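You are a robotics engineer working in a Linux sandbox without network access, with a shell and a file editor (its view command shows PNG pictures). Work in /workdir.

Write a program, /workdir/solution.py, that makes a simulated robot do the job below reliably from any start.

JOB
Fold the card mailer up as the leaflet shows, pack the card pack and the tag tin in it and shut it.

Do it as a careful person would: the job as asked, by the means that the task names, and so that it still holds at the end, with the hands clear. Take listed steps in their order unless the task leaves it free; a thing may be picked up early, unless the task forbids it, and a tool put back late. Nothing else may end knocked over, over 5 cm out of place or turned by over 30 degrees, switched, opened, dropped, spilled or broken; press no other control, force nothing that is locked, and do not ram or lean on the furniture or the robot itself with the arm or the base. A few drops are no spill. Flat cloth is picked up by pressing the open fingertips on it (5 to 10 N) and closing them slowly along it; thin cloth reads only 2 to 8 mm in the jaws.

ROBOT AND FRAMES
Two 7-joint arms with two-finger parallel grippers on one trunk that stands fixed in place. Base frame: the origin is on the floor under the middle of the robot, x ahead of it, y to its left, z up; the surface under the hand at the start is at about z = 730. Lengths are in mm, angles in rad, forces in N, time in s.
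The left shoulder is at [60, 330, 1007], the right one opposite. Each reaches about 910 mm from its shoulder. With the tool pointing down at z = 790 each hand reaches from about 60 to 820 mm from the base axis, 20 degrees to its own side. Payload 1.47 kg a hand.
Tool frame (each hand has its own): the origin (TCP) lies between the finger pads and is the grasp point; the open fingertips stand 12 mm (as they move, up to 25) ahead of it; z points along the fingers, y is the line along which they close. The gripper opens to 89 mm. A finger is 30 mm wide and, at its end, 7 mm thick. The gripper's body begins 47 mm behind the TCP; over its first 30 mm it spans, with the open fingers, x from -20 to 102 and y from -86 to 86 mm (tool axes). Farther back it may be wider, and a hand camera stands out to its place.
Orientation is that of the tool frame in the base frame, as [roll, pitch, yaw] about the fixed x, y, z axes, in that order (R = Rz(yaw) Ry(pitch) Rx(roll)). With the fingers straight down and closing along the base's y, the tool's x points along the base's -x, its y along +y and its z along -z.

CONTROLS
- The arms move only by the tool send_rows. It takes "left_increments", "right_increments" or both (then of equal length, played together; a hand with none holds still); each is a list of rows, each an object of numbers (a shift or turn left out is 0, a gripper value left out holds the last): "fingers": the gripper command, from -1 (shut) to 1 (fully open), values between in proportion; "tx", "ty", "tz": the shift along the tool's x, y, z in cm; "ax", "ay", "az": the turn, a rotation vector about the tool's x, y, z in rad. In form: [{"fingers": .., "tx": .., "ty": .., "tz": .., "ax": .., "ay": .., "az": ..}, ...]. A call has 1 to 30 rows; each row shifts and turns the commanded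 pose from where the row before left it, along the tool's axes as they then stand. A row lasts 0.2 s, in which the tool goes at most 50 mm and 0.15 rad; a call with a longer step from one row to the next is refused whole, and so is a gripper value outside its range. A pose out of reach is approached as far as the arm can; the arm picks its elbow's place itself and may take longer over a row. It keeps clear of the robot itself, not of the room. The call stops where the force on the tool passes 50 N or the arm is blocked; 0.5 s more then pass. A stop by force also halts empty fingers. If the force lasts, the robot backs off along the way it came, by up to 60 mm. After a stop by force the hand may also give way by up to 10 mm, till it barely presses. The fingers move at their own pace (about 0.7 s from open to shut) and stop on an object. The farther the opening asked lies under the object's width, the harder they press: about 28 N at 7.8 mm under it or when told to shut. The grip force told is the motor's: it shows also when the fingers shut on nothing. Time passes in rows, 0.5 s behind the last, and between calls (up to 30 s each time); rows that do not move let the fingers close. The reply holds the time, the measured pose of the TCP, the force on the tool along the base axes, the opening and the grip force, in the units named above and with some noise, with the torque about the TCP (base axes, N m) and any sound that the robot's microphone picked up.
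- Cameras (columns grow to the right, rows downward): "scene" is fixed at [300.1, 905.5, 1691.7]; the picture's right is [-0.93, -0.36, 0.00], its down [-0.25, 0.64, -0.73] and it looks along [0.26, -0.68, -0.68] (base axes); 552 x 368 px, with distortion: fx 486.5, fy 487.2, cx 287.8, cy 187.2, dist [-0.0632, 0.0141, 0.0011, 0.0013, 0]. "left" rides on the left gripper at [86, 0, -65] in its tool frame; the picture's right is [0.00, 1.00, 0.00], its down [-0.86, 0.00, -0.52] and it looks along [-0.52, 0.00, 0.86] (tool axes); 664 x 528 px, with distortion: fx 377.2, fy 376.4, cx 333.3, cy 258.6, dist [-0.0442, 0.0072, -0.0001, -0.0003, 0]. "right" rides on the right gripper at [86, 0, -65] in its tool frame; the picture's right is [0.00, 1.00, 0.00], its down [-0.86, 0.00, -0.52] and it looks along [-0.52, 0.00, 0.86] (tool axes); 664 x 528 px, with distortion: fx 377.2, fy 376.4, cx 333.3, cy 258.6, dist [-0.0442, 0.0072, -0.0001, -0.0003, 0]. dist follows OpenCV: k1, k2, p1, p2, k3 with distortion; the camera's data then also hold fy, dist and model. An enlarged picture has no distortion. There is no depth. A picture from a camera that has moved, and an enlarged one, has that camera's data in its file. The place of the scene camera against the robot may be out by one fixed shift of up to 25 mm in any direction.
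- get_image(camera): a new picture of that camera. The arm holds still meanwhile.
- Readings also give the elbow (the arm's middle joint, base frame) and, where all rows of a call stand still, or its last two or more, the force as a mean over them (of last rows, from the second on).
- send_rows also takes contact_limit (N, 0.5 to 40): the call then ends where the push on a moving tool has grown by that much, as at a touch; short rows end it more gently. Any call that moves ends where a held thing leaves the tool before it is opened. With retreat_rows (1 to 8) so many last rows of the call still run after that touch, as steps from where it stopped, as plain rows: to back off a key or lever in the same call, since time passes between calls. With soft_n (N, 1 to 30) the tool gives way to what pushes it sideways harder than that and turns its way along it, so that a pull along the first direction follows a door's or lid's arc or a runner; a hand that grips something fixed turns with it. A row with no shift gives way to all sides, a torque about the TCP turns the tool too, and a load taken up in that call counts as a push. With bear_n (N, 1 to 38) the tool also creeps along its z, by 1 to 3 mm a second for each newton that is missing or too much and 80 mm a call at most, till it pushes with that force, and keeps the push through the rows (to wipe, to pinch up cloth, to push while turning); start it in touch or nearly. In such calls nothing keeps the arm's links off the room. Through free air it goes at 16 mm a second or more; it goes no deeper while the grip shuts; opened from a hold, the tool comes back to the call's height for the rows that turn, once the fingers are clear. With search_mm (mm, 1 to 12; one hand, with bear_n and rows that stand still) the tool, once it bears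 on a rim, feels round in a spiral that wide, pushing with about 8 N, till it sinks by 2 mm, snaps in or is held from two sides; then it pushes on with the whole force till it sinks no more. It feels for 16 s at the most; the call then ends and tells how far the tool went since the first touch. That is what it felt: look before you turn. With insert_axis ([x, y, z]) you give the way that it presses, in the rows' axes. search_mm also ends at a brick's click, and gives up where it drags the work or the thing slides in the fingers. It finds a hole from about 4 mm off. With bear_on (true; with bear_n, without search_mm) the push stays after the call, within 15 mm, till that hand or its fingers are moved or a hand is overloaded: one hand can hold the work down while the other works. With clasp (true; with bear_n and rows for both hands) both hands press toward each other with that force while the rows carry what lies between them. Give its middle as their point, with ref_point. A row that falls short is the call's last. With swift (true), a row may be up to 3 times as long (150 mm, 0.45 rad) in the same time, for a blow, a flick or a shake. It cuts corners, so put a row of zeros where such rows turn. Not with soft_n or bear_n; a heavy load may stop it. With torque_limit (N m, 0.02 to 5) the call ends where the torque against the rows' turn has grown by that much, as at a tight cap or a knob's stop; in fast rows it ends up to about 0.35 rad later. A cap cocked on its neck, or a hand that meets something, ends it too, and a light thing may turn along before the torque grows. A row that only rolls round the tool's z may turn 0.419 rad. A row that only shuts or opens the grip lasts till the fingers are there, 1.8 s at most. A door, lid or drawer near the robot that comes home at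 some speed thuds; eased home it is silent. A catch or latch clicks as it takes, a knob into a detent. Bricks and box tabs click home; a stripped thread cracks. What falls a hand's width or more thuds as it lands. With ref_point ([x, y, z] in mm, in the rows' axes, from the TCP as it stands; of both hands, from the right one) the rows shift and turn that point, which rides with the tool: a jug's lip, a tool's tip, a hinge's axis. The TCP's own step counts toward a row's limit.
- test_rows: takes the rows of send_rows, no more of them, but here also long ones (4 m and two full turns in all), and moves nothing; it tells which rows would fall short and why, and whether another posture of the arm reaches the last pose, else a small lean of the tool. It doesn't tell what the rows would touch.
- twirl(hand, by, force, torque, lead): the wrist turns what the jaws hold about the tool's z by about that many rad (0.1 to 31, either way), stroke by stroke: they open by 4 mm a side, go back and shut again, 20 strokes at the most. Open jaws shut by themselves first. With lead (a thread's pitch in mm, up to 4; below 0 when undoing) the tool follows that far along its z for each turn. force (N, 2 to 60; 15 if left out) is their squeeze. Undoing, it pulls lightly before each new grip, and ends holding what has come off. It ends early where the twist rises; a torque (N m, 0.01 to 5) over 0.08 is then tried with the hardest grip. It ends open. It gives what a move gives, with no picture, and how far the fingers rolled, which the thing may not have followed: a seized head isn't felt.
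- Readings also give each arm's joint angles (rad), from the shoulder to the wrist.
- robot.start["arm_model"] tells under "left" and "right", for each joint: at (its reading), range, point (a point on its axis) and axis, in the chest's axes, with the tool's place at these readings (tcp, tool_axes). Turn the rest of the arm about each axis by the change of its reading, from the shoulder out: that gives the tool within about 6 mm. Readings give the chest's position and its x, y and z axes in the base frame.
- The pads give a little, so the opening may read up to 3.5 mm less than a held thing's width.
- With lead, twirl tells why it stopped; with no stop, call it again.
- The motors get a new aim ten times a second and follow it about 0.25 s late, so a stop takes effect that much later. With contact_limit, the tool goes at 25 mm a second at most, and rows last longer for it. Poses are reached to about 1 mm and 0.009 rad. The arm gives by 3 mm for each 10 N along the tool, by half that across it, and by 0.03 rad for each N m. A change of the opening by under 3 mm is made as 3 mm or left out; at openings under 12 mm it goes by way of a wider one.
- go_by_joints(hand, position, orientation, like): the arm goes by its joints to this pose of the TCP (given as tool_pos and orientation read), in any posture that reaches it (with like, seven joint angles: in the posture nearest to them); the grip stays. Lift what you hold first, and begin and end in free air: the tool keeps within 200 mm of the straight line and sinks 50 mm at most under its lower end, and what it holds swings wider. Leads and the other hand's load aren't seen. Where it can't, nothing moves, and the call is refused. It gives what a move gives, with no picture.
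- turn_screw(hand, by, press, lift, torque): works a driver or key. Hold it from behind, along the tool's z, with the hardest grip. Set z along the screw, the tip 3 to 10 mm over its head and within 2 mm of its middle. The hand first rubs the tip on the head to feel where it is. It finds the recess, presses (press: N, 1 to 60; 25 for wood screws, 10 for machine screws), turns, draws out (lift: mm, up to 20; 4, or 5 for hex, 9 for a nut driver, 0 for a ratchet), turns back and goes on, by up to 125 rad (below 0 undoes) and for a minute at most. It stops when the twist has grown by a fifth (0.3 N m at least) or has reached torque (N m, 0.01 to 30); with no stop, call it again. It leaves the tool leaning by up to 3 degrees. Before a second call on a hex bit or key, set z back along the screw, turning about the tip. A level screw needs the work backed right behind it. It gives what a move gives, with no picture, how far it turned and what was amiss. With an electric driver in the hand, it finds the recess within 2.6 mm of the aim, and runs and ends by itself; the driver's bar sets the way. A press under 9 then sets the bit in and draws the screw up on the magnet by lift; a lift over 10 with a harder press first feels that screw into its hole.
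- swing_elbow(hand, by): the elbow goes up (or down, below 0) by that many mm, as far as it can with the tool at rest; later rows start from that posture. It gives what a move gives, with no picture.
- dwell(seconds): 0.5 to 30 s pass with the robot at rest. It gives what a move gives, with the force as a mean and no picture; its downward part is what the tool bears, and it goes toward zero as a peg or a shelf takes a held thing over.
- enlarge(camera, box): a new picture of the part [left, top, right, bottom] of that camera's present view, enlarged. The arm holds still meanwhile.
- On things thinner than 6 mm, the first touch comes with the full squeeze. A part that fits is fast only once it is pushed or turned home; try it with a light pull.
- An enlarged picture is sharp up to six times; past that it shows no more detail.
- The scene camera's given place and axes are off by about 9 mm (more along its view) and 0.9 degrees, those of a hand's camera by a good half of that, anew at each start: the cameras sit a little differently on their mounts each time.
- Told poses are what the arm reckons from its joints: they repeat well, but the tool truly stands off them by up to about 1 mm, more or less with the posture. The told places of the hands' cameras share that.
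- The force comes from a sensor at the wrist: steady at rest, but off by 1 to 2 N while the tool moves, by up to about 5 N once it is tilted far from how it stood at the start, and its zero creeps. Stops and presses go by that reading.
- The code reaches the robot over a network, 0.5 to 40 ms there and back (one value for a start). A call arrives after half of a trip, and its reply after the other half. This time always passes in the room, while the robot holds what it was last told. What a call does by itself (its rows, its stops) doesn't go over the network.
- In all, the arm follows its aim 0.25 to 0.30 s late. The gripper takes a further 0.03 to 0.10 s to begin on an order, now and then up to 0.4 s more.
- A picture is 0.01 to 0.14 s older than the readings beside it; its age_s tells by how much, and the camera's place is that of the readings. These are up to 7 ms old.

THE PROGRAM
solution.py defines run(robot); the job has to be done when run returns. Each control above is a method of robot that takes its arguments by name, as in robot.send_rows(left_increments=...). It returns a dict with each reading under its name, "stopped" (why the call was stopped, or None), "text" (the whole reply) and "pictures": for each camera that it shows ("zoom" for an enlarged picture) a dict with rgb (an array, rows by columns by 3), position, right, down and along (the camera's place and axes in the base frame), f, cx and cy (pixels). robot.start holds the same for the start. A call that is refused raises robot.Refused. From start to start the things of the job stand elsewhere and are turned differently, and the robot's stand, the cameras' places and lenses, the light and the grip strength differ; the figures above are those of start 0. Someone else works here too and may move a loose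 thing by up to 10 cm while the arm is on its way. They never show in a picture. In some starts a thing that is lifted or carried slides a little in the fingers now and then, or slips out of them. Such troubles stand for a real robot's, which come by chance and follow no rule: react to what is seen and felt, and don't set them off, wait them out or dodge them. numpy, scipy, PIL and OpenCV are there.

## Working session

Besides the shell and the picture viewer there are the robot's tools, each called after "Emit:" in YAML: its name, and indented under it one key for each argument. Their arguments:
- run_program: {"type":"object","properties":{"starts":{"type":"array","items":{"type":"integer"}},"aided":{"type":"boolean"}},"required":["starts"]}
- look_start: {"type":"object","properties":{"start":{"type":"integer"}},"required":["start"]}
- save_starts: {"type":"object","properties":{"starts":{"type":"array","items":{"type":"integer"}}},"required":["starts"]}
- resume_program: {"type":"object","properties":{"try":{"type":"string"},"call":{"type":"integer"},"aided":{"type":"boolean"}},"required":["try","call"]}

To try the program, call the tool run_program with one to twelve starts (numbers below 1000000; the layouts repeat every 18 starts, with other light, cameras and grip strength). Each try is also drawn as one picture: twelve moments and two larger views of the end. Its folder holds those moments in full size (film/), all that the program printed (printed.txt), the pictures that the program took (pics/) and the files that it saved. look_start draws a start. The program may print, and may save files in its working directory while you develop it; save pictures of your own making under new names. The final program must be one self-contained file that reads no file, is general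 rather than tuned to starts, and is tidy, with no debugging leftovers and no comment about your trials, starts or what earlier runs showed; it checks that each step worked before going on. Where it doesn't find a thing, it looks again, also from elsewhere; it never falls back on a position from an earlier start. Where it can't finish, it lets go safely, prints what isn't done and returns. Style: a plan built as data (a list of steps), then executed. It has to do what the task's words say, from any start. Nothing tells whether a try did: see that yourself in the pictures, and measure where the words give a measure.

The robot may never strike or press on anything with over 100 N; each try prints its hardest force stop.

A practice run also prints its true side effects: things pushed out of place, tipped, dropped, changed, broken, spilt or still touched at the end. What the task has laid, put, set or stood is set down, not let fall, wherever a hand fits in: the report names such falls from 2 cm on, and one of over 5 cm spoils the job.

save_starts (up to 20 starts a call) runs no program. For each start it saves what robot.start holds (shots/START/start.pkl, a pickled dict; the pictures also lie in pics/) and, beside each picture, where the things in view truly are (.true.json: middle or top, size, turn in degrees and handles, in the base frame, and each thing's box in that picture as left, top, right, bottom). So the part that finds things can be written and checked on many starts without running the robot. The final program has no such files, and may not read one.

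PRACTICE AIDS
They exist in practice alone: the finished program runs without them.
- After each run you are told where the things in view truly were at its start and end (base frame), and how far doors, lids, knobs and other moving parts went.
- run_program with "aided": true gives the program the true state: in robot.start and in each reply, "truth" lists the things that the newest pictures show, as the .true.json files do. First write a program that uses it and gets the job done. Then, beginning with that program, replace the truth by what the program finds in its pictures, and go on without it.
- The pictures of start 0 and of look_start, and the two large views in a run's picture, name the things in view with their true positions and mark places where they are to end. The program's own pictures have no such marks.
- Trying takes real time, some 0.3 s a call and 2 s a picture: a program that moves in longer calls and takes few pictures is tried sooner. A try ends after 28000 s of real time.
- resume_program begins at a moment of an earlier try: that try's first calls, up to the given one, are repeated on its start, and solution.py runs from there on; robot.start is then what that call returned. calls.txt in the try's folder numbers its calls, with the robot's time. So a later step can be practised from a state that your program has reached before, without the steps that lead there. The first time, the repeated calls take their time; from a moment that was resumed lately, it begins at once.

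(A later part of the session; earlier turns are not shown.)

```bash
cd /workdir; cat dev/eyes.py
```

```text
def mailer_panels():
    """The blank: name -> (parent, point on its crease, way out from it, cut edge as a chain of corners)."""
    panels = {"base": (None, (0, 0), (0, 1), [(-103.2, -61.5), (103.2, -61.5), (103.2, 61.5), (-103.2, 61.5)]),
              "front": ("base", (0, -61.5), (0, -1), [(-100, -61.5), (-100, -124.5), (100, -124.5), (100, -61.5)]),
              "back": ("base", (0, 61.5), (0, 1), [(100, 61.5), (100, 124.6), (-100, 124.6), (-100, 61.5)]),
              "lid": ("back", (0, 124.6), (0, 1), [(92.5, 124.6), (92.5, 244.5), (-92.5, 244.5), (-92.5, 124.6)]),
              "tuck": ("lid", (0, 244.5), (0, 1), [(87.5, 244.5), (87.5, 283), (83, 295), (70, 301),
                                                   (-70, 301), (-83, 295), (-87.5, 283), (-87.5, 244.5)])}
    ear = [(100, 64.5), (157, 66), (157, 106.5), (132.5, 120.8), (100, 123)]
    wing = [(92.5, 126), (106, 130), (122, 143.5), (135.5, 160), (146, 178), (146, 219), (92.5, 237)]
    for side, s in SIDE.items():
        def mirrored(corners, t=1):
            return [(s * x, t * y) for x, y in corners][::s * t]
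        for name, parent, crease, corners in (
                ("front ear", "front", 100, mirrored(ear, -1)), ("back ear", "back", 100, mirrored(ear)),
                ("wing", "lid", 92.5, mirrored(wing)),
                ("outer", "base", 103.2, mirrored([(103.2, -63), (166.2, -63), (166.2, 63), (103.2, 63)])),
                ("top", side + " outer", 166.2, mirrored([(166.2, -60), (172.6, -60), (172.6, 60), (166.2, 60)])),
                ("inner", side + " top", 172.6, mirrored([(172.6, -59), (234.7, -56), (234.7, 56), (172.6, 59)]))):
            panels[f"{side} {name}"] = (parent, (s * crease, 0), (s, 0), corners)
    return panels


PANELS = mailer_panels()
NAMES = list(PANELS)
SWING = {"front": (0, 104, 2), "back": (0, 104, 1.3), "lid": (-10, 96, 1.5), "tuck": (-10, 110, 3), "ear": (-54, 114, 4),
         "wing": (-32, 116, 4)}


def stands(name):
    """The folds that a crease may stand at, in order. A side wall may be straight, curled or rolled home."""
    side, kind = name.split()[0], name.split()[-1]
    if kind != "outer":
        return [{name: deg} for deg in sweep(*SWING[kind])]
    sprung = [(deg, 4, 4) for deg in range(0, 64, 4)] + [(deg, 38, inner) for inner in (10, 45) for deg in range(20, 72, 4)]
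    shapes = [dict(zip((name, side + " top", side + " inner"), shape)) for shape in sprung + [(90, 82, 98)] * 2]
    for home in shapes[-2:]:
        home.update(dict.fromkeys(("front", "back", side + " front ear", side + " back ear"), 90))
    return shapes


def edge_points(spacing=7.0):
    """Points round every panel: its number, place, outward direction and the panel that it stays with."""
    outlines = {n: np.float32(PANELS[n][3]) for n in NAMES}
    found = []
    for k, (name, corners) in enumerate(outlines.items()):
        for a, b in zip(corners, np.roll(corners, -1, axis=0)):
            length = np.linalg.norm(b - a)
            out = vec(b[1] - a[1], a[0] - b[0]) / length
            count = int(length / spacing)
            for t in (np.arange(count) + 0.5) / max(count, 1):
                p = a + t * (b - a)
                joined = [n for n, o in outlines.items() if cv2.pointPolygonTest(o, tuple(map(float, p + 0.6 * out)), False) > 0]
                notch, tab = p[1] < -120 and abs(p[0]) < 14, abs(p[0]) > 234 and 20 < abs(p[1]) < 45
                if joined in ([], [PANELS[name][0]]) and not (notch or tab):
                    found.append((k, (*p, 0), (*out, 0), NAMES.index(joined[0]) if joined else k))
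    return [np.array(column) for column in zip(*found)]


EDGE_PANEL, EDGE_POINT, EDGE_OUT, EDGE_OWNER = edge_points()


def fold(box, folds):
    """Rotation and shift of every panel in the base frame, for fold angles by panel name."""
    placed = {None: (box.axes, box.origin + Z * CARD / 2)}
    for name, (parent, crease, out, _) in PANELS.items():
        (rot, shift), crease = placed[parent], vec(*crease, 0)
        c, s = cos(folds.get(name, 0.0)), sin(folds.get(name, 0.0))
        out = vec(*out, 0)
        bend = np.eye(3) + np.outer(out * (c - 1) + Z * s, out) + np.outer(Z * (c - 1) - out * s, Z)
        placed[name] = (rot @ bend, shift + rot @ (crease - bend @ crease))
    return np.array([placed[n][0] for n in NAMES]), np.array([placed[n][1] for n in NAMES])


def card_along(eye, points, rots, shifts, own=-1):
    """Where the rays from eye through points first meet card, as a share of the way to each point."""
    first = np.full(len(points), np.inf)
    for k, (name, rot, shift) in enumerate(zip(NAMES, rots, shifts)):
        start, rays = (eye - shift) @ rot, (points - eye) @ rot
        share = -start[2] / np.where(np.abs(rays[:, 2]) < 1e-9, 1e-9, rays[:, 2])
        hit = start[:2] + share[:, None] * rays[:, :2]
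        corners = np.array(PANELS[name][3], float)
        sides, to = np.roll(corners, -1, axis=0) - corners, hit[:, None] - corners
        inside = (sides[:, 0] * to[..., 1] - sides[:, 1] * to[..., 0] > 0).all(axis=1)
        first = np.where(inside & (share > 0) & (own != k), np.minimum(first, share), first)
    return first


class View:
    """A picture from a hand's camera. A mount error is a shift (mm) and a turn (degrees) in the camera's axes.

    shade is its brightness; tone is its blue against its red, which is low on card and is not changed by shadows."""

    def __init__(self, hand, picture, mount=np.zeros(6)):
        self.hand, self.picture, self.rgb = hand, picture, picture["rgb"].astype(np.float32)
        self.told = np.column_stack([picture["right"], picture["down"], picture["along"]])
        self.remount(mount)
        grey = self.rgb[..., 1:].mean(axis=2)
        dark = (grey < 0.3 * np.percentile(grey, 85)).astype(np.uint8)
        hidden = cv2.dilate(cv2.morphologyEx(dark, cv2.MORPH_OPEN, np.ones((9, 9))), np.ones((9, 9)))
        self.shade = np.where(hidden, np.nan, np.log(cv2.GaussianBlur(grey, (0, 0), 0.7) + 8))
        self.smooth = cv2.GaussianBlur(self.shade, (0, 0), 0.9)
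        colours = np.log(cv2.GaussianBlur(self.rgb, (0, 0), 0.9) + 8)
        self.tone = np.where(hidden, np.nan, 1.8 * (colours[..., 2] - colours[..., 0]))

    def remount(self, mount):
        self.eye = self.picture["position"] + self.told @ mount[:3]
        self.axes = self.told @ Rotation.from_rotvec(np.radians(mount[3:])).as_matrix()

    def project(self, points):
        seen, c = (points - self.eye) @ self.axes, self.picture
        x, y = np.moveaxis(np.clip(seen[..., :2] / np.maximum(seen[..., 2:], 1.0), -1.5, 1.5), -1, 0)
        k1, k2, p1, p2, k3 = c.get("dist", (0,) * 5)
        r = x * x + y * y
        grow = 1 + r * (k1 + r * (k2 + r * k3))
        return np.stack([c["cx"] + c["f"] * (x * grow + 2 * p1 * x * y + p2 * (r + 2 * x * x)),
                         c["cy"] + c.get("fy", c["f"]) * (y * grow + p1 * (r + 2 * y * y) + 2 * p2 * x * y)], axis=-1)

    def sample(self, pixels, image=None):
        """Values of the picture at these pixels; NaN outside it and on the fingers."""
        image = self.tone if image is None else image
        flat = pixels.reshape(len(pixels), -1, 2).astype(np.float32)
        values = cv2.remap(image, flat, None, cv2.INTER_LINEAR, borderValue=(np.nan,) * 3)
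        return values.reshape(pixels.shape[:-1] + image.shape[2:])

    def plan(self, xs, ys, z, image=None):
        """The picture as seen on a level plane: rows along xs, columns along ys."""
        return self.sample(self.project(np.stack(np.broadcast_arrays(xs[:, None], ys, z), axis=-1)), image)


class Outline:
    """The edges of the mailer that a view should show, and where it does show them."""

    def __init__(self, view, box, folds, table_edge):
        rots, shifts = fold(box, folds)
        rot = rots[EDGE_PANEL]
        point = np.einsum("nij,nj->ni", rot, EDGE_POINT) + shifts[EDGE_PANEL]
        out, face, ray = np.einsum("nij,nj->ni", rot, EDGE_OUT), rot[:, :, 2], point - view.eye
        away = np.cross(np.cross(face, out), ray)
        away *= (np.sign((away * out).sum(axis=1)) / np.linalg.norm(away, axis=1))[:, None]
        rim = np.sign((away * face).sum(axis=1))[:, None] * CARD / 2
        point = point + rim * face
        beyond = point + 3 * away
        ground = view.eye + (beyond - view.eye) * ((TABLE_Z - view.eye[2]) / (beyond[:, 2] - view.eye[2]))[:, None]
        rays = np.vstack([point + mm * away for mm in (3, 0.3, 0, -3)])
        met = card_along(view.eye, rays, rots, shifts, np.tile(EDGE_PANEL, 4)).reshape(4, -1)
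        behind, before = met[:2].min(axis=0), met[2:].min(axis=0)
        keep = np.isinf(behind) & (ground[:, 0] > table_edge + 4) & (before > 0.97)
        inner = np.isfinite(behind) & (behind > 1.03) & (before > 0.97) & (EDGE_OWNER == EDGE_PANEL)
        self.view, self.panel, self.point, self.away = view, EDGE_OWNER[keep], point[keep], away[keep]
        self.local = np.einsum("nji,nj->ni", rots[self.panel], self.point - shifts[self.panel])
        self.inner = (point - rim * face)[inner] + np.arange(-4, 4.1, 1.0)[:, None, None] * away[inner]

    def support(self):
        """How well the picture bears out these edges: card against the table, and cut edges against card."""
        view, score = self.view, 0.0
        if len(self.point):
            outside, inside = view.sample(view.project(np.stack([self.point + 3 * self.away, self.point - 3 * self.away])))
            score += np.nansum(np.clip(outside - inside, -0.05, 0.16) - 0.08)
        if self.inner.size:
            across = view.sample(view.project(self.inner), view.smooth)
            score += np.nansum(np.clip(np.abs(across[1:] - across[:-1]).sum(axis=0), 0, 0.5) - 0.25) * 0.32
        return score

    def contrast(self, boxes, box, gap):
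        """How much lighter the picture is outside the outline than inside, with the mailer at each of boxes."""
        pair = box.local(np.stack([self.point + gap * self.away, self.point - gap * self.away]))[:, ::2]
        turns, origins = np.array([b.axes for b in boxes]), np.array([b.origin for b in boxes])
        shade = self.view.sample(self.view.project(pair[None] @ turns.transpose(0, 2, 1)[:, None] + origins[:, None, None]))
        return np.nansum(np.clip(shade[:, 0] - shade[:, 1], -0.15, 0.15), axis=1)

    def match(self, reach):
        """Looks across each edge point, up to reach mm either way, for the step from card to table."""
        view = self.view
        middle = view.project(self.point)
        across = view.project(self.point + self.away) - middle
        scale = np.linalg.norm(across, axis=1)
        across /= scale[:, None]
        limit = np.clip(reach * scale, 2, 30)
        steps = np.arange(-32, 32.1, 0.5)
        line = middle[:, None] + steps[:, None] * across[:, None]
        profile = np.mean([view.sample(line + k * across[:, None, ::-1] * (1, -1)) for k in (-2, -1, 0, 1, 2)], axis=0)
        rise = np.nan_to_num(profile[:, 4:] - profile[:, :-4])
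        steps = steps[2:-2]
        best = np.argmax(np.minimum(rise, 0.08 + 0.5 * rise) * np.clip(1 - 0.4 * (steps / limit[:, None]) ** 2, 0, 1)
                         * (np.abs(steps) <= limit[:, None]), axis=1)
        near = np.clip(best[:, None] + np.arange(-3, 4), 0, len(steps) - 1)
        weight = np.maximum(np.take_along_axis(rise, near, axis=1), 1e-3) ** 3
        self.shown = np.isfinite(profile[:, 58:71]).all(axis=1)
        self.found = self.shown & (weight.max(axis=1) > 0.05 ** 3)
        self.target = middle + across * ((weight * steps[near]).sum(axis=1) / weight.sum(axis=1))[:, None]
        self.across, self.scale = across, scale

    def misses(self, rots, shifts):
        """By how many mm the model's edges lie off those in the picture."""
        points = np.einsum("nij,nj->ni", rots[self.panel], self.local) + shifts[self.panel]
        return ((self.view.project(points) - self.target) * self.across).sum(axis=1) / self.scale


def best_place(views, box, folds, table_edge, reach, spin, step):
    """Tries places and turns round box; returns the one whose outline stands out best."""
    outlines = [o for o in (Outline(v, box, folds, table_edge) for v in views) if len(o.point)]
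    shifts = sweep(-reach, reach, step)
    best = (-np.inf, box)
    for yaw in box.yaw + sweep(-spin, spin, step / 2.5):
        axes = turn(Z, yaw)
        boxes = [SimpleNamespace(origin=box.origin + (dx, dy, 0), axes=axes) for dx in shifts for dy in shifts]
        score = sum((o.contrast(boxes, box, 0.8 * step) for o in outlines), np.zeros(len(boxes)))
        if score.max() > best[0]:
            best = (score.max(), Frame(*boxes[score.argmax()].origin[:2], wrap(yaw)))
    return best[1]


def best_fold(views, box, folds, table_edge, name, stay=0.0):
    """The folds with this crease at the stand that the views bear out best; stay is what a big change must gain."""
    trials = [{**folds, **stand} for stand in stands(name)]
    score = [sum(Outline(v, box, trial, table_edge).support() for v in views)
             - stay * min(abs(trial[name] - folds[name]) / 30, 1) for trial in trials]
    return trials[np.argmax(np.convolve(np.pad(score, 1, "edge"), (1, 2, 1), "valid"))]


def fit_mailer(views, box, folds, loose, table_edge, mounts=None, reaches=(8, 5, 3, 2)):
    """Fits the mailer's place and its loose folds to the views; given mounts, those of the cameras too.

    Returns the place, the folds, and for each point of the outline its panel and whether it is seen there."""
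    hands = HANDS if mounts else ()
    first = guess = np.concatenate([[*box.origin[:2], box.yaw], [folds[n] for n in loose], np.zeros(6 * len(hands))])
    spread = np.concatenate([[30, 30, 30], [5] * len(loose), [5, 5, 5, 0.6, 0.6, 0.6] * len(hands)])

    def state(values):
        for hand, mount in zip(hands, values[3 + len(loose):].reshape(-1, 6)):
            mounts[hand] = mount
        for view in views if mounts else ():
            view.remount(mounts[view.hand])
        return Frame(*values[:3]), {**folds, **dict(zip(loose, values[3:]))}

    def misses(values):
        panels = fold(*state(values))
        off = np.concatenate([[]] + [o.misses(*panels)[o.found] for o in outlines]) / (reach / 3)
        return np.concatenate([np.sign(off) * np.sqrt(np.log1p(off ** 2)) * reach / 3, (values - first) / spread])

    for reach in reaches:
        outlines = [o for o in (Outline(v, *state(guess), table_edge) for v in views) if len(o.point)]
        for outline in outlines:
            outline.match(reach)
        guess = least_squares(misses, guess, xtol=1e-4, ftol=1e-4).x
    box, folds = state(guess)
    seen = [(NAMES[k], hit) for o in outlines
            for k, hit in zip(o.panel[o.shown], (o.found & (np.abs(o.misses(*fold(box, folds))) < 1.5))[o.shown])]
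    return box, folds, seen


def share(seen, panels=NAMES, least=60):
    """The share of these panels' outline that was seen where it should be."""
    hits = [hit for name, hit in seen if name in panels]
    return sum(hits) / max(len(hits), least)


def find_table_edge(views):
    """Where the table's front edge lies along x: the step from the dark floor up to the light top."""
    xs, ys = np.arange(170.0, 520, 0.5), np.arange(-300.0, 400, 5)
    shade = np.hstack([v.plan(xs, ys, TABLE_Z, v.shade) for v in views])
    rise = np.nan_to_num(np.clip(shade[6:] - shade[:-6], 0, 0.8)).sum(axis=1)
    top = rise.argmax()
    near = slice(max(top - 8, 0), top + 9)
    return np.average(xs[3:-3][near], weights=rise[near] ** 2)


def carried_by(name):
    """A panel and all the panels that hang on it."""
    return [name] + [n for child in NAMES if PANELS[child][0] == name for n in carried_by(child)]


def locate(views, box, folds, loose, changed, table_edge):
    """Finds the mailer near box, else farther off. The changed folds may stand anyhow, the loose ones may have moved."""
    for reach, spin, step in ((16, 5, 4), (130, 35, 10)):
        place, angles = best_place(views, box, folds, table_edge, reach, spin, step), folds
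        place = best_place(views, place, folds, table_edge, step, step / 2.5, 3)
        for name in changed:
            angles = best_fold(views, place, angles, table_edge, name)
        place, angles, seen = fit_mailer(views, place, angles, loose, table_edge)
        for name in NAMES:
            if name in changed or name in loose and (name == "front" or share(seen, carried_by(name), 8) < 0.75):
                angles = best_fold(views, place, angles, table_edge, name, 0.0 if name in changed else 0.6)
        place, angles, seen = fit_mailer(views, place, angles, loose, table_edge)
        if share(seen) > 0.65:
            break
    return place, angles, seen


def rectangle(length, width):
    corners = vec((1, 1), (-1, 1), (-1, -1), (1, -1), (1, 1)) * (length / 2, width / 2)
    return np.vstack([np.linspace(a, b, int(np.linalg.norm(b - a) / 5), endpoint=False) for a, b in zip(corners, corners[1:])])


def circle(diameter):
    angles = np.arange(0, 360, 10)
    return np.column_stack([cos(angles), sin(angles)]) * diameter / 2


# A thing to pack: the colour channel of its leaf and how far that lies off its middle, the directions it may be
# gripped from, how far ahead of the fingers its middle is held, its spot in the tray and the hand's turn there.
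Thing = namedtuple("Thing", "name width outline colour leaf_at headings ahead spot swing")
PACK = Thing("card pack", 54, lambda grow: rectangle(96 + 2 * grow, 54 + 2 * grow), 0, 25, (0, 180), 10, (-27, 4), 180)
TIN = Thing("tag tin", 52, lambda grow: circle(52 + 2 * grow), 1, 4, range(0, 360, 15), 0, (41, -4), 140)
THING_HEIGHT = 18.0


def find_thing(views, thing, top, near=(570, 0), reach=(340, 640)):
    """Finds the pack or the tin, its top at this height: a leaf inside a plain border inside a rim. A Frame or None."""
    xs, ys = (np.arange(-r, r, 1.0) + c for c, r in zip(near, reach))
    angles = np.arange(0, 360, 2)
    turns = np.array([turn(Z, a)[:2, :2] for a in angles])
    nudges = vec(*[(a, b) for a in range(-4, 5, 2) for b in range(-4, 5, 2)])
    border, rim, margin = ((thing.outline(grow) - (thing.leaf_at, 0)) @ turns.transpose(0, 2, 1) for grow in (-6, -1, 12))
    best = (0.42, None)
    for view in views:
        colours = np.log(view.rgb + 8) - np.log(np.median(view.rgb[np.isfinite(view.shade)], axis=0) + 8)
        tint = colours[..., thing.colour] - np.delete(colours, thing.colour, axis=2).max(axis=2)
        tint = np.nan_to_num(view.plan(xs, ys, top, np.float32(np.maximum(tint, 0) + 0 * view.shade)))
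        leaf = cv2.GaussianBlur(tint, (0, 0), 6) - cv2.GaussianBlur(tint, (0, 0), 16)
        edges = np.nan_to_num(np.hypot(*np.gradient(view.plan(xs, ys, top, view.shade))))
        edges = cv2.GaussianBlur(np.minimum(edges / 0.04, 1), (0, 0), 1.2)
        for peak in np.argwhere((leaf > 0.06) & (leaf == cv2.dilate(leaf, np.ones((41, 41))))):
            def along(image, points):
                at = np.float32(peak + nudges[:, None, None] + points)[..., ::-1].reshape(-1, points.shape[1], 2)
                return cv2.remap(image, at, None, cv2.INTER_LINEAR).mean(axis=1)
            score = along(edges, rim) - 0.5 * along(edges, margin) - 0.6 * along(tint, border) / leaf[tuple(peak)]
            k, a = divmod(score.argmax(), len(angles))
            if score.max() > best[0]:
                best = (score.max(), Frame(*(peak + nudges[k] - thing.leaf_at * turns[a][:, 0] + (xs[0], ys[0])), angles[a]))
    return best[1]
```

```bash
cd /workdir; sed -n 1,345p dev/job.py
```

```text
HALF_X, HALF_Y, WALL, LID = 103.2, 61.5, 63.0, 120.0


def panel(out, deg):
    """Direction and inner normal of a panel that lay along out and is folded up by deg."""
    return out * cos(deg) + Z * sin(deg), Z * cos(deg) - out * sin(deg)


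def lid_panel(deg):
    """Direction and outer normal of a panel that leans forward from upright by deg."""
    return Z * cos(deg) - Y * sin(deg), Z * sin(deg) + Y * cos(deg)


def roller(s, out, ahead):
    """Directions of the fingers and the camera of a hand that leans out over side s and points ahead."""
    down = -s * X * sin(out) - Z * cos(out)
    return down * cos(ahead) + Y * sin(ahead), Y * cos(ahead) - down * sin(ahead)


def pressing(hand, point):
    """Shut fingers set down on a point; far from the shoulder they lean, to reach it."""
    lean = np.interp(np.linalg.norm(point[:2] - (60, -330 * SIDE[hand])), (560, 700), (0, 20))
    return Frame(*point[:2], 0).push_pose((0, 0, point[2] - TABLE_Z - 1.5), X * sin(lean) - Z * cos(lean), X, -Z, centred=True)


class Job:
    """What is known of the mailer and the things, and the moves that fold and pack it.

    Every action begins and ends with the hands in free air. s is 1 on the right side and -1 on the left."""

    def __init__(self, robot):
        self.arms = Arms(robot)
        self.mounts = {h: np.zeros(6) for h in HANDS}
        self.box = self.edge = self.carrier = None
        self.folds = dict.fromkeys(NAMES[1:], 0.0)
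        self.places = {}

    def by(self, pose, x=0.0, y=0.0, z=0.0):
        return shifted(pose, self.box.axes @ vec(x, y, z))

    def locked_sides(self):
        return [side for side in HANDS if self.folds[side + " outer"] > 80]

    # Looking

    def picture(self, hand):
        return View(hand, self.arms.call("get_image", camera=hand)["pictures"][hand], self.mounts[hand])

    def over_blank(self, hand):
        """A pose from which the hand's camera looks back over the flat blank."""
        x, y = self.box.origin[:2]
        return vec(x + 10, np.clip(y, -40, 80) - SIDE[hand] * 150, 1060), tool_axes(0.25 * X - Z, X), 0.0

    def before_mailer(self, hand, back=120, apart=150, height=315):
        """A pose from which the hand's camera looks ahead at the mailer."""
        x, y = self.box.origin[:2]
        position = vec(max(x - back, 300), np.clip(y, -10, 60) - SIDE[hand] * apart, TABLE_Z + height)
        return position, tool_axes(-Z, -X), 0.0

    def survey(self):
        """Finds the blank and the table's edge, and learns how the cameras sit on the hands."""
        arms = self.arms
        for x, apart, z in ((330, 170, 1100), (400, 210, 1160), (300, 140, 1180)):
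            for hand in sorted(HANDS, key=lambda h: abs(arms.aim[h][0][1])):
                arms.jump(hand, (vec(x, -SIDE[hand] * apart, z), tool_axes(-Z, -X), OPEN))
            views = [self.picture(h) for h in HANDS]
            self.box = best_place(views, Frame(500, 30, 0), {}, -np.inf, 220, 180, 16)
            for hand in HANDS:
                arms.jump(hand, self.over_blank(hand))
            views += [self.picture(h) for h in HANDS]
            box = best_place(views, self.box, {}, -np.inf, 24, 10, 6)
            self.box, _, seen = fit_mailer(views, box, {}, [], find_table_edge(views), self.mounts, (22, 14, 8, 5, 3, 2))
            if share(seen) > 0.7:
                self.edge = find_table_edge(views)
                self.note_things(views)
                return
        raise Unfinished("the flat blank cannot be found")

    def note_things(self, views):
        for thing in (PACK, TIN):
            place = find_thing(views, thing, TABLE_Z + THING_HEIGHT + 1)
            if place:
                self.places[thing] = place

    def see(self, changed=()):
        """Finds the mailer and its folds from where the hands are. The changed folds may stand anyhow."""
        loose = [n for n in NAMES if n.split()[-1] in ("front", "back", "wing", "ear")]
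        if self.locked_sides():
            loose = ["lid", "tuck", "left wing", "right wing"] if self.folds["lid"] < 80 else []
        views = [self.picture(h) for h in HANDS]
        box, folds, seen = locate(views, self.box, self.folds, loose, changed, self.edge)
        if share(seen) < 0.55:
            return False
        self.box, self.folds = box, folds
        if self.locked_sides():
            self.folds.update(front=90.0, back=90.0)
        self.mind_mailer()
        self.note_things(views)
        return True

    def mind_mailer(self, changed=()):
        """Tells the arms where the card stands. A changed fold may stand anywhere up to square."""
        rests = [self.folds] + [{**self.folds, name: deg} for name in changed for deg in (45, 90)]
        points = [np.einsum("nij,nj->ni", rots[EDGE_PANEL], EDGE_POINT) + shifts[EDGE_PANEL]
                  for rots, shifts in (fold(self.box, folds) for folds in rests)]
        self.arms.obstacles = np.vstack(points)[::2]

    def look(self, changed=()):
        self.mind_mailer(changed)
        for viewpoint in ((120, 150, 315), (60, 200, 350), (150, 130, 400)):
            for hand in HANDS:
                self.arms.retire(hand, self.before_mailer(hand, *viewpoint))
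            if self.see(changed):
                return
        raise Unfinished("the mailer cannot be made out")

    # Sliding the blank to the table's edge, where a finger gets under it

    def free_lane(self, left, right):
        """The y for the mailer, near the robot's middle, that leaves this much room to the things on either side."""
        ys = [place.origin[1] for place in self.places.values()]
        low = max([y + right for y in ys if y < self.box.origin[1]], default=-np.inf)
        high = min([y - left for y in ys if y > self.box.origin[1]], default=np.inf)
        return np.clip(np.clip(25, low, high) if low < high else (low + high) / 2, -30, 120)

    def edge_place(self):
        return Frame(self.edge + 80, self.free_lane(240, 305), -90)

    def at_edge(self):
        off = np.abs(self.box.origin - self.edge_place().origin)
        return off[0] < 6 and off[1] < 15 and abs(wrap(self.box.yaw + 90)) < 3

    def drag(self, goal):
        """One stroke: both hands bear on the blank and slide it toward the goal. It follows them half the way."""
        arms, now, follows = self.arms, self.box, 0.5
        shift, spin = (goal.origin - now.origin) / follows, wrap(goal.yaw - now.yaw) / follows
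        part = min(1.0, 150 / (np.linalg.norm(shift) + 2.6 * abs(spin) + 1))
        way = [Frame(*(now.origin + t * shift)[:2], now.yaw + t * spin) for t in np.linspace(0, part, 7)]
        pairs = [((-135, 0), (135, 0)), ((-95, -40), (30, 170)), ((95, -40), (-30, 170)), ((0, -50), (0, 200))]
        if self.folds["back"] > 8:
            pairs = [((-215, -20), (215, -20))]
        pair = max(([vec(*p, CARD) for p in pair] for pair in pairs), key=lambda p: abs(way[3].axes[1] @ unit(p[1] - p[0])))
        spots = dict(zip(HANDS, sorted(pair, key=lambda p: -way[3].world(p)[1])))
        poses = {h: [pressing(h, f.world(spots[h])) for f in way] for h in HANDS}
        hover = 200 if self.folds["back"] > 8 else 110
        arms.both({h: [shifted(poses[h][0], z * Z) for z in (hover, 14)] for h in HANDS})
        arms.both({h: poses[h][:1] for h in HANDS}, step=4)
        arms.move({h: poses[h][:1] * 2 + poses[h] for h in HANDS}, step=10, bear_n=14)
        self.box = Frame(*(now.origin + follows * part * shift)[:2], now.yaw + follows * part * spin)
        arms.lift_off(HANDS, hover * Z)
        arms.both({h: [self.over_blank(h)] for h in HANDS})

    def bring_to_edge(self):
        for _ in range(24):
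            if self.at_edge():
                return
            for hand in HANDS:
                if self.arms.aim[hand][1][0, 0] < 0:
                    self.arms.jump(hand, self.over_blank(hand))
            self.drag(self.edge_place())
            if not self.see():
                self.look()
        raise Stopped("the blank does not come to the table's edge")

    # The front and back walls

    def fingertip(self, x, y, lean=0.0):
        """The left hand's shut fingers on the flat card, leaning toward the robot by lean."""
        return self.box.push_pose((x, y, CARD), Y * sin(lean) - Z * cos(lean), X, -Z)

    def under_wing(self, deg):
        """The right hand's lower pad under the tip of the right wing, the lid raised by deg."""
        along, normal = panel(Y, deg)
        dip, pitch = np.interp(deg, (10, 60), (38, 0)), np.interp(deg, (15, 80), (0, 25))
        fingers = (-X * cos(pitch) - along * sin(pitch)) * cos(dip) - normal * sin(dip)
        opening = np.interp(deg, (10, 45, 62), (OPEN, 30, 0))
        point = vec(146, HALF_Y, CARD / 2) + 137 * along - normal * np.interp(deg, (45, 62), (CARD / 2, 0.5))
        return self.box.pad_pose(point, fingers, X * sin(pitch) - along * cos(pitch), opening, -normal, 26)

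    def lift_back(self):
        """Tips the blank over the table's edge, gets a finger under the lid and swings the back wall up by it."""
        self.bring_to_edge()
        arms, by = self.arms, self.by
        tip, hold, under = self.fingertip(-30, -114), self.fingertip(0, -40, 35), self.under_wing(10)
        arms.jump("left", by(tip, z=60))
        arms.jump("right", by(under, x=45, z=70))
        arms.both({"left": [by(tip, z=8)], "right": [by(under, x=45)]})
        arms.go("left", by(tip, z=-7), step=4)
        arms.go("right", under, step=20)
        arms.go("left", by(tip, z=4), step=4)
        arms.go("left", by(tip, z=25), by(hold, z=25))
        arms.press("left", hold, 32)
        arms.go("right", *[self.under_wing(a) for a in [*sweep(10, 132, 8), *sweep(132, 60, 8)]])
        last = opened(self.under_wing(60), 50)
        arms.go("right", last, by(last, x=70), by(last, 80, -80, 60))
        arms.go("left", by(hold, z=120))

    def on_front(self, deg, x):
        """The right hand's outer pad behind the front wall, which is raised by deg; and the point touched."""
        along, normal = panel(-Y, deg)
        tilt = np.interp(deg, (0, 20, 50, 75, 110, 160), (27, 42, 44, 40, 22, 15))
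        fingers = Y * sin(tilt) - Z * cos(tilt)
        face = vec(x, -HALF_Y, CARD / 2) - normal * CARD / 2
        if deg + tilt < 90:
            tip = face + WALL * along + 17 * fingers
        else:
            tip = face + np.interp(deg, (70, 130), (50, 61)) * along
        return self.box.pad_pose(tip, fingers, -X, np.interp(deg, (0, 25), (60, 26)), -Y - Z), tip

    def lift_front(self):
        """Swings the overhanging front wall up, then slides the blank by that wall to where both arms work well."""
        if abs(self.box.origin[0] - self.edge - 80) > 12 or abs(wrap(self.box.yaw + 90)) > 6:
            self.bring_to_edge()
        arms, by, along = self.arms, self.by, panel(-Y, 48)[0]
        hold, start = self.fingertip(-10, 16, -6), self.on_front(0, 35)[0]

        def pinch(opening):
            return self.box.pose(vec(35, -HALF_Y, CARD / 2) + 40 * along, -along, -X, opening)

        arms.jump("left", by(hold, 0, -30, 110))
        arms.press("left", hold, 32)
        arms.jump("right", by(start, 50, -25, 60))
        arms.go("right", by(start, 0, -20, 35), by(start, 0, -8, 0))
        arms.go("right", *[self.on_front(a, 35)[0] for a in [*sweep(0, 75, 5), *sweep(75, 50, 10)]])
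        arms.go("right", pinch(14), pinch(0), pinch(0))
        arms.go("left", by(hold, z=20), by(hold, -120, -20, 140))
        self.box = Frame(max(420, self.edge + 70), self.free_lane(300, 275), -90)
        arms.go("right", pinch(0), step=20)
        arms.go("right", pinch(30), backed(pinch(30), 50), by(backed(pinch(30), 50), z=80))

    def hold_side(self, hand):
        """Pins the blank by the flat inner wall on this hand's side."""
        s = SIDE[hand]
        hold = self.box.pose((s * 203, 0, CARD), -s * X * sin(40) - Z * cos(40), -s * X, 86, (-12, 0, -0.7))
        self.arms.jump(hand, self.by(hold, z=90))
        self.arms.press(hand, hold, 37)

    def rise(self, hand, mm=120):
        self.arms.go(hand, shifted(self.arms.aim[hand], mm * Z))

    def press_over(self, t, point):
        """Presses the back (t = 1) or front wall, touched at point, far over, so that it springs back to upright."""
        arms, start = self.arms, self.arms.aim["right"]
        touch = start[1].T @ (self.box.world(point) - start[0])
        for _ in range(16):
            position, axes, _ = arms.measured("right")
            _, y, z = self.box.local(position + axes @ touch)
            left = z - CARD - (HALF_Y - t * y) * np.tan(np.radians(12))
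            _, sideways, down = arms.force("right") @ self.box.axes
            if left < 0.7 or down > 30:
                break
            give = np.clip(0.8 * (t * sideways - 0.3 * down) - 2.5, -3, 3)
            if arms.move({"right": [self.by(arms.aim["right"], y=t * give, z=-min(7 if down < 12 else 3, left + 1.5))]}, step=4):
                break
        arms.go("right", start, step=12)

    def behind_wing(self, y, z):
        """The right hand's shut fingers, nearly level, ready to push the right wing forward."""
        return self.box.pose((122, y, z), -X * cos(20) - Z * sin(20), Z)

    def on_back(self, deg):
        """The right hand's shut fingers behind the back wall, which is raised by deg; and the point touched."""
        along, normal = panel(Y, deg)
        off = np.interp(deg, (55, 90, 130), (17, 36, 50))
        pitch = np.interp(deg, (55, 90, 120), (30, 48, 70))
        fingers = (-X * cos(pitch) - along * sin(pitch)) * cos(off) + normal * sin(off)
        foot = vec(np.interp(deg, (55, 120), (84, 76)), HALF_Y, CARD / 2)
        point = foot + np.interp(deg, (55, 110), (56, 67)) * along - normal * CARD / 2
        return self.box.push_pose(point, fingers, along * cos(pitch) - X * sin(pitch), normal), point

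    def crease_back(self):
        """Pushes the lid upright by its wing, slides down to the back wall and presses that far over."""
        arms, by = self.arms, self.by
        start = self.behind_wing(HALF_Y + 28 + 105 / np.tan(np.radians(self.folds["back"])), 105)
        upright, last = self.on_back(88)[0], self.on_back(80)[0]
        self.hold_side("left")
        arms.jump("right", by(start, 90, -40, 50))
        arms.go("right", by(start, 60), start, self.behind_wing(80, 110), by(upright, 30, 2, 40))
        arms.go("right", *[self.on_back(a)[0] for a in sweep(88, 134, 8)])
        self.press_over(1, self.on_back(134)[1])
        arms.go("right", *[self.on_back(a)[0] for a in sweep(134, 80, 8)], by(last, 100, 0, 30), by(last, 130, -160, 80))
        self.rise("left")

    def crease_front(self):
        arms, by = self.arms, self.by
        start, last = self.on_front(28, -35)[0], self.on_front(72, -35)[0]
        self.hold_side("left")
        arms.jump("right", by(start, 40, -30, 80))
        arms.go("right", by(start, 0, -24, 20), by(start, 0, -14, 0), *[self.on_front(a, -35)[0] for a in sweep(28, 134, 8)])
        self.press_over(-1, self.on_front(134, -35)[1])
        arms.go("right", *[self.on_front(a, -35)[0] for a in sweep(134, 72, 8)], by(last, 0, -20, 60), by(last, 80, -20, 100))
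        self.rise("left")

    # The ears and the sides

    def on_ear(self, s, t, deg, further=0.0):
        """Shut fingers behind an ear of the back (t = 1) or front wall that is folded in by deg."""
        along = s * X * cos(deg) - t * Y * sin(deg)
        normal = -s * X * sin(deg) - t * Y * cos(deg)
        marks = (-55, 0, 45, 90, 130, 170)
        if t > 0:
            lean = np.interp(deg, marks, (48, 45, 34, 20, 28, 37))
            way = np.interp(deg, marks, (0, 10, 45, 75, 90, 90))
            camera = s * X * sin(way) + Y * cos(way)
        else:
            lean = np.interp(deg, marks, (12, 12, 12, 10, 10, 11))
            way = 90 - np.clip(deg, 0, 180)
            camera = Y * cos(np.clip(deg, 0, 90)) - s * X * sin(np.clip(deg, 0, 90))
        fingers = -(s * X * cos(way) - Y * sin(way)) * sin(lean) - Z * cos(lean)
        hinge = vec(100 * s, HALF_Y * t, np.interp(deg, (45, 90), (13, 26 if t > 0 else 15)))
        point = hinge + np.interp(deg, (90, 170), (44, 38)) * along + normal * (further - CARD / 2)
        return self.box.push_pose(point, fingers, camera, normal, centred=True)

    def fold_ear(self, hand, wall):
        """Sweeps an ear round against its wall, from where it springs back to square."""
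        arms, by, s, t = self.arms, self.by, SIDE[hand], 1 if wall == "back" else -1
        start, last = self.on_ear(s, t, -55), self.on_ear(s, t, 70)
        self.hold_side(OTHER[hand])
        if t > 0:
            arms.jump(hand, by(start, s * 110, -60, 80))
            arms.go(hand, by(start, s * 70, 20, 40), by(start, s * 5, 15, 0))
        else:
            arms.jump(hand, by(start, s * 15, -15, 85))
            arms.go(hand, by(start, 0, -8, 0))
        arms.go(hand, *[self.on_ear(s, t, a) for a in sweep(-55, 172, 14)], self.on_ear(s, t, 172, 5))
        arms.go(hand, *[self.on_ear(s, t, a) for a in sweep(172, 70, 17)], by(last, s * 35, -t * 5, 75), by(last, s * 65, -45, 110))
        self.rise(OTHER[hand])

    def hold_front(self, hand):
        """Pinches the front wall and holds it upright."""
        arms, s = self.arms, SIDE[hand]

        def on_wall(deg, opening):
            along = panel(-Y, deg)[0]
            return self.box.pose(vec(s * 48, -HALF_Y, 0) + 36 * along, -s * X * sin(32) - along * cos(32), -s * X, opening)

        over = on_wall(90 if self.locked_sides() else 80, 52)
        arms.jump(hand, backed(self.by(over, z=30), 50))
        arms.go(hand, backed(over, 45), over)
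        self.pinch(hand, "the front wall")
        arms.go(hand, on_wall(90, 0), angle=0.08)

    def pinch(self, hand, what):
```

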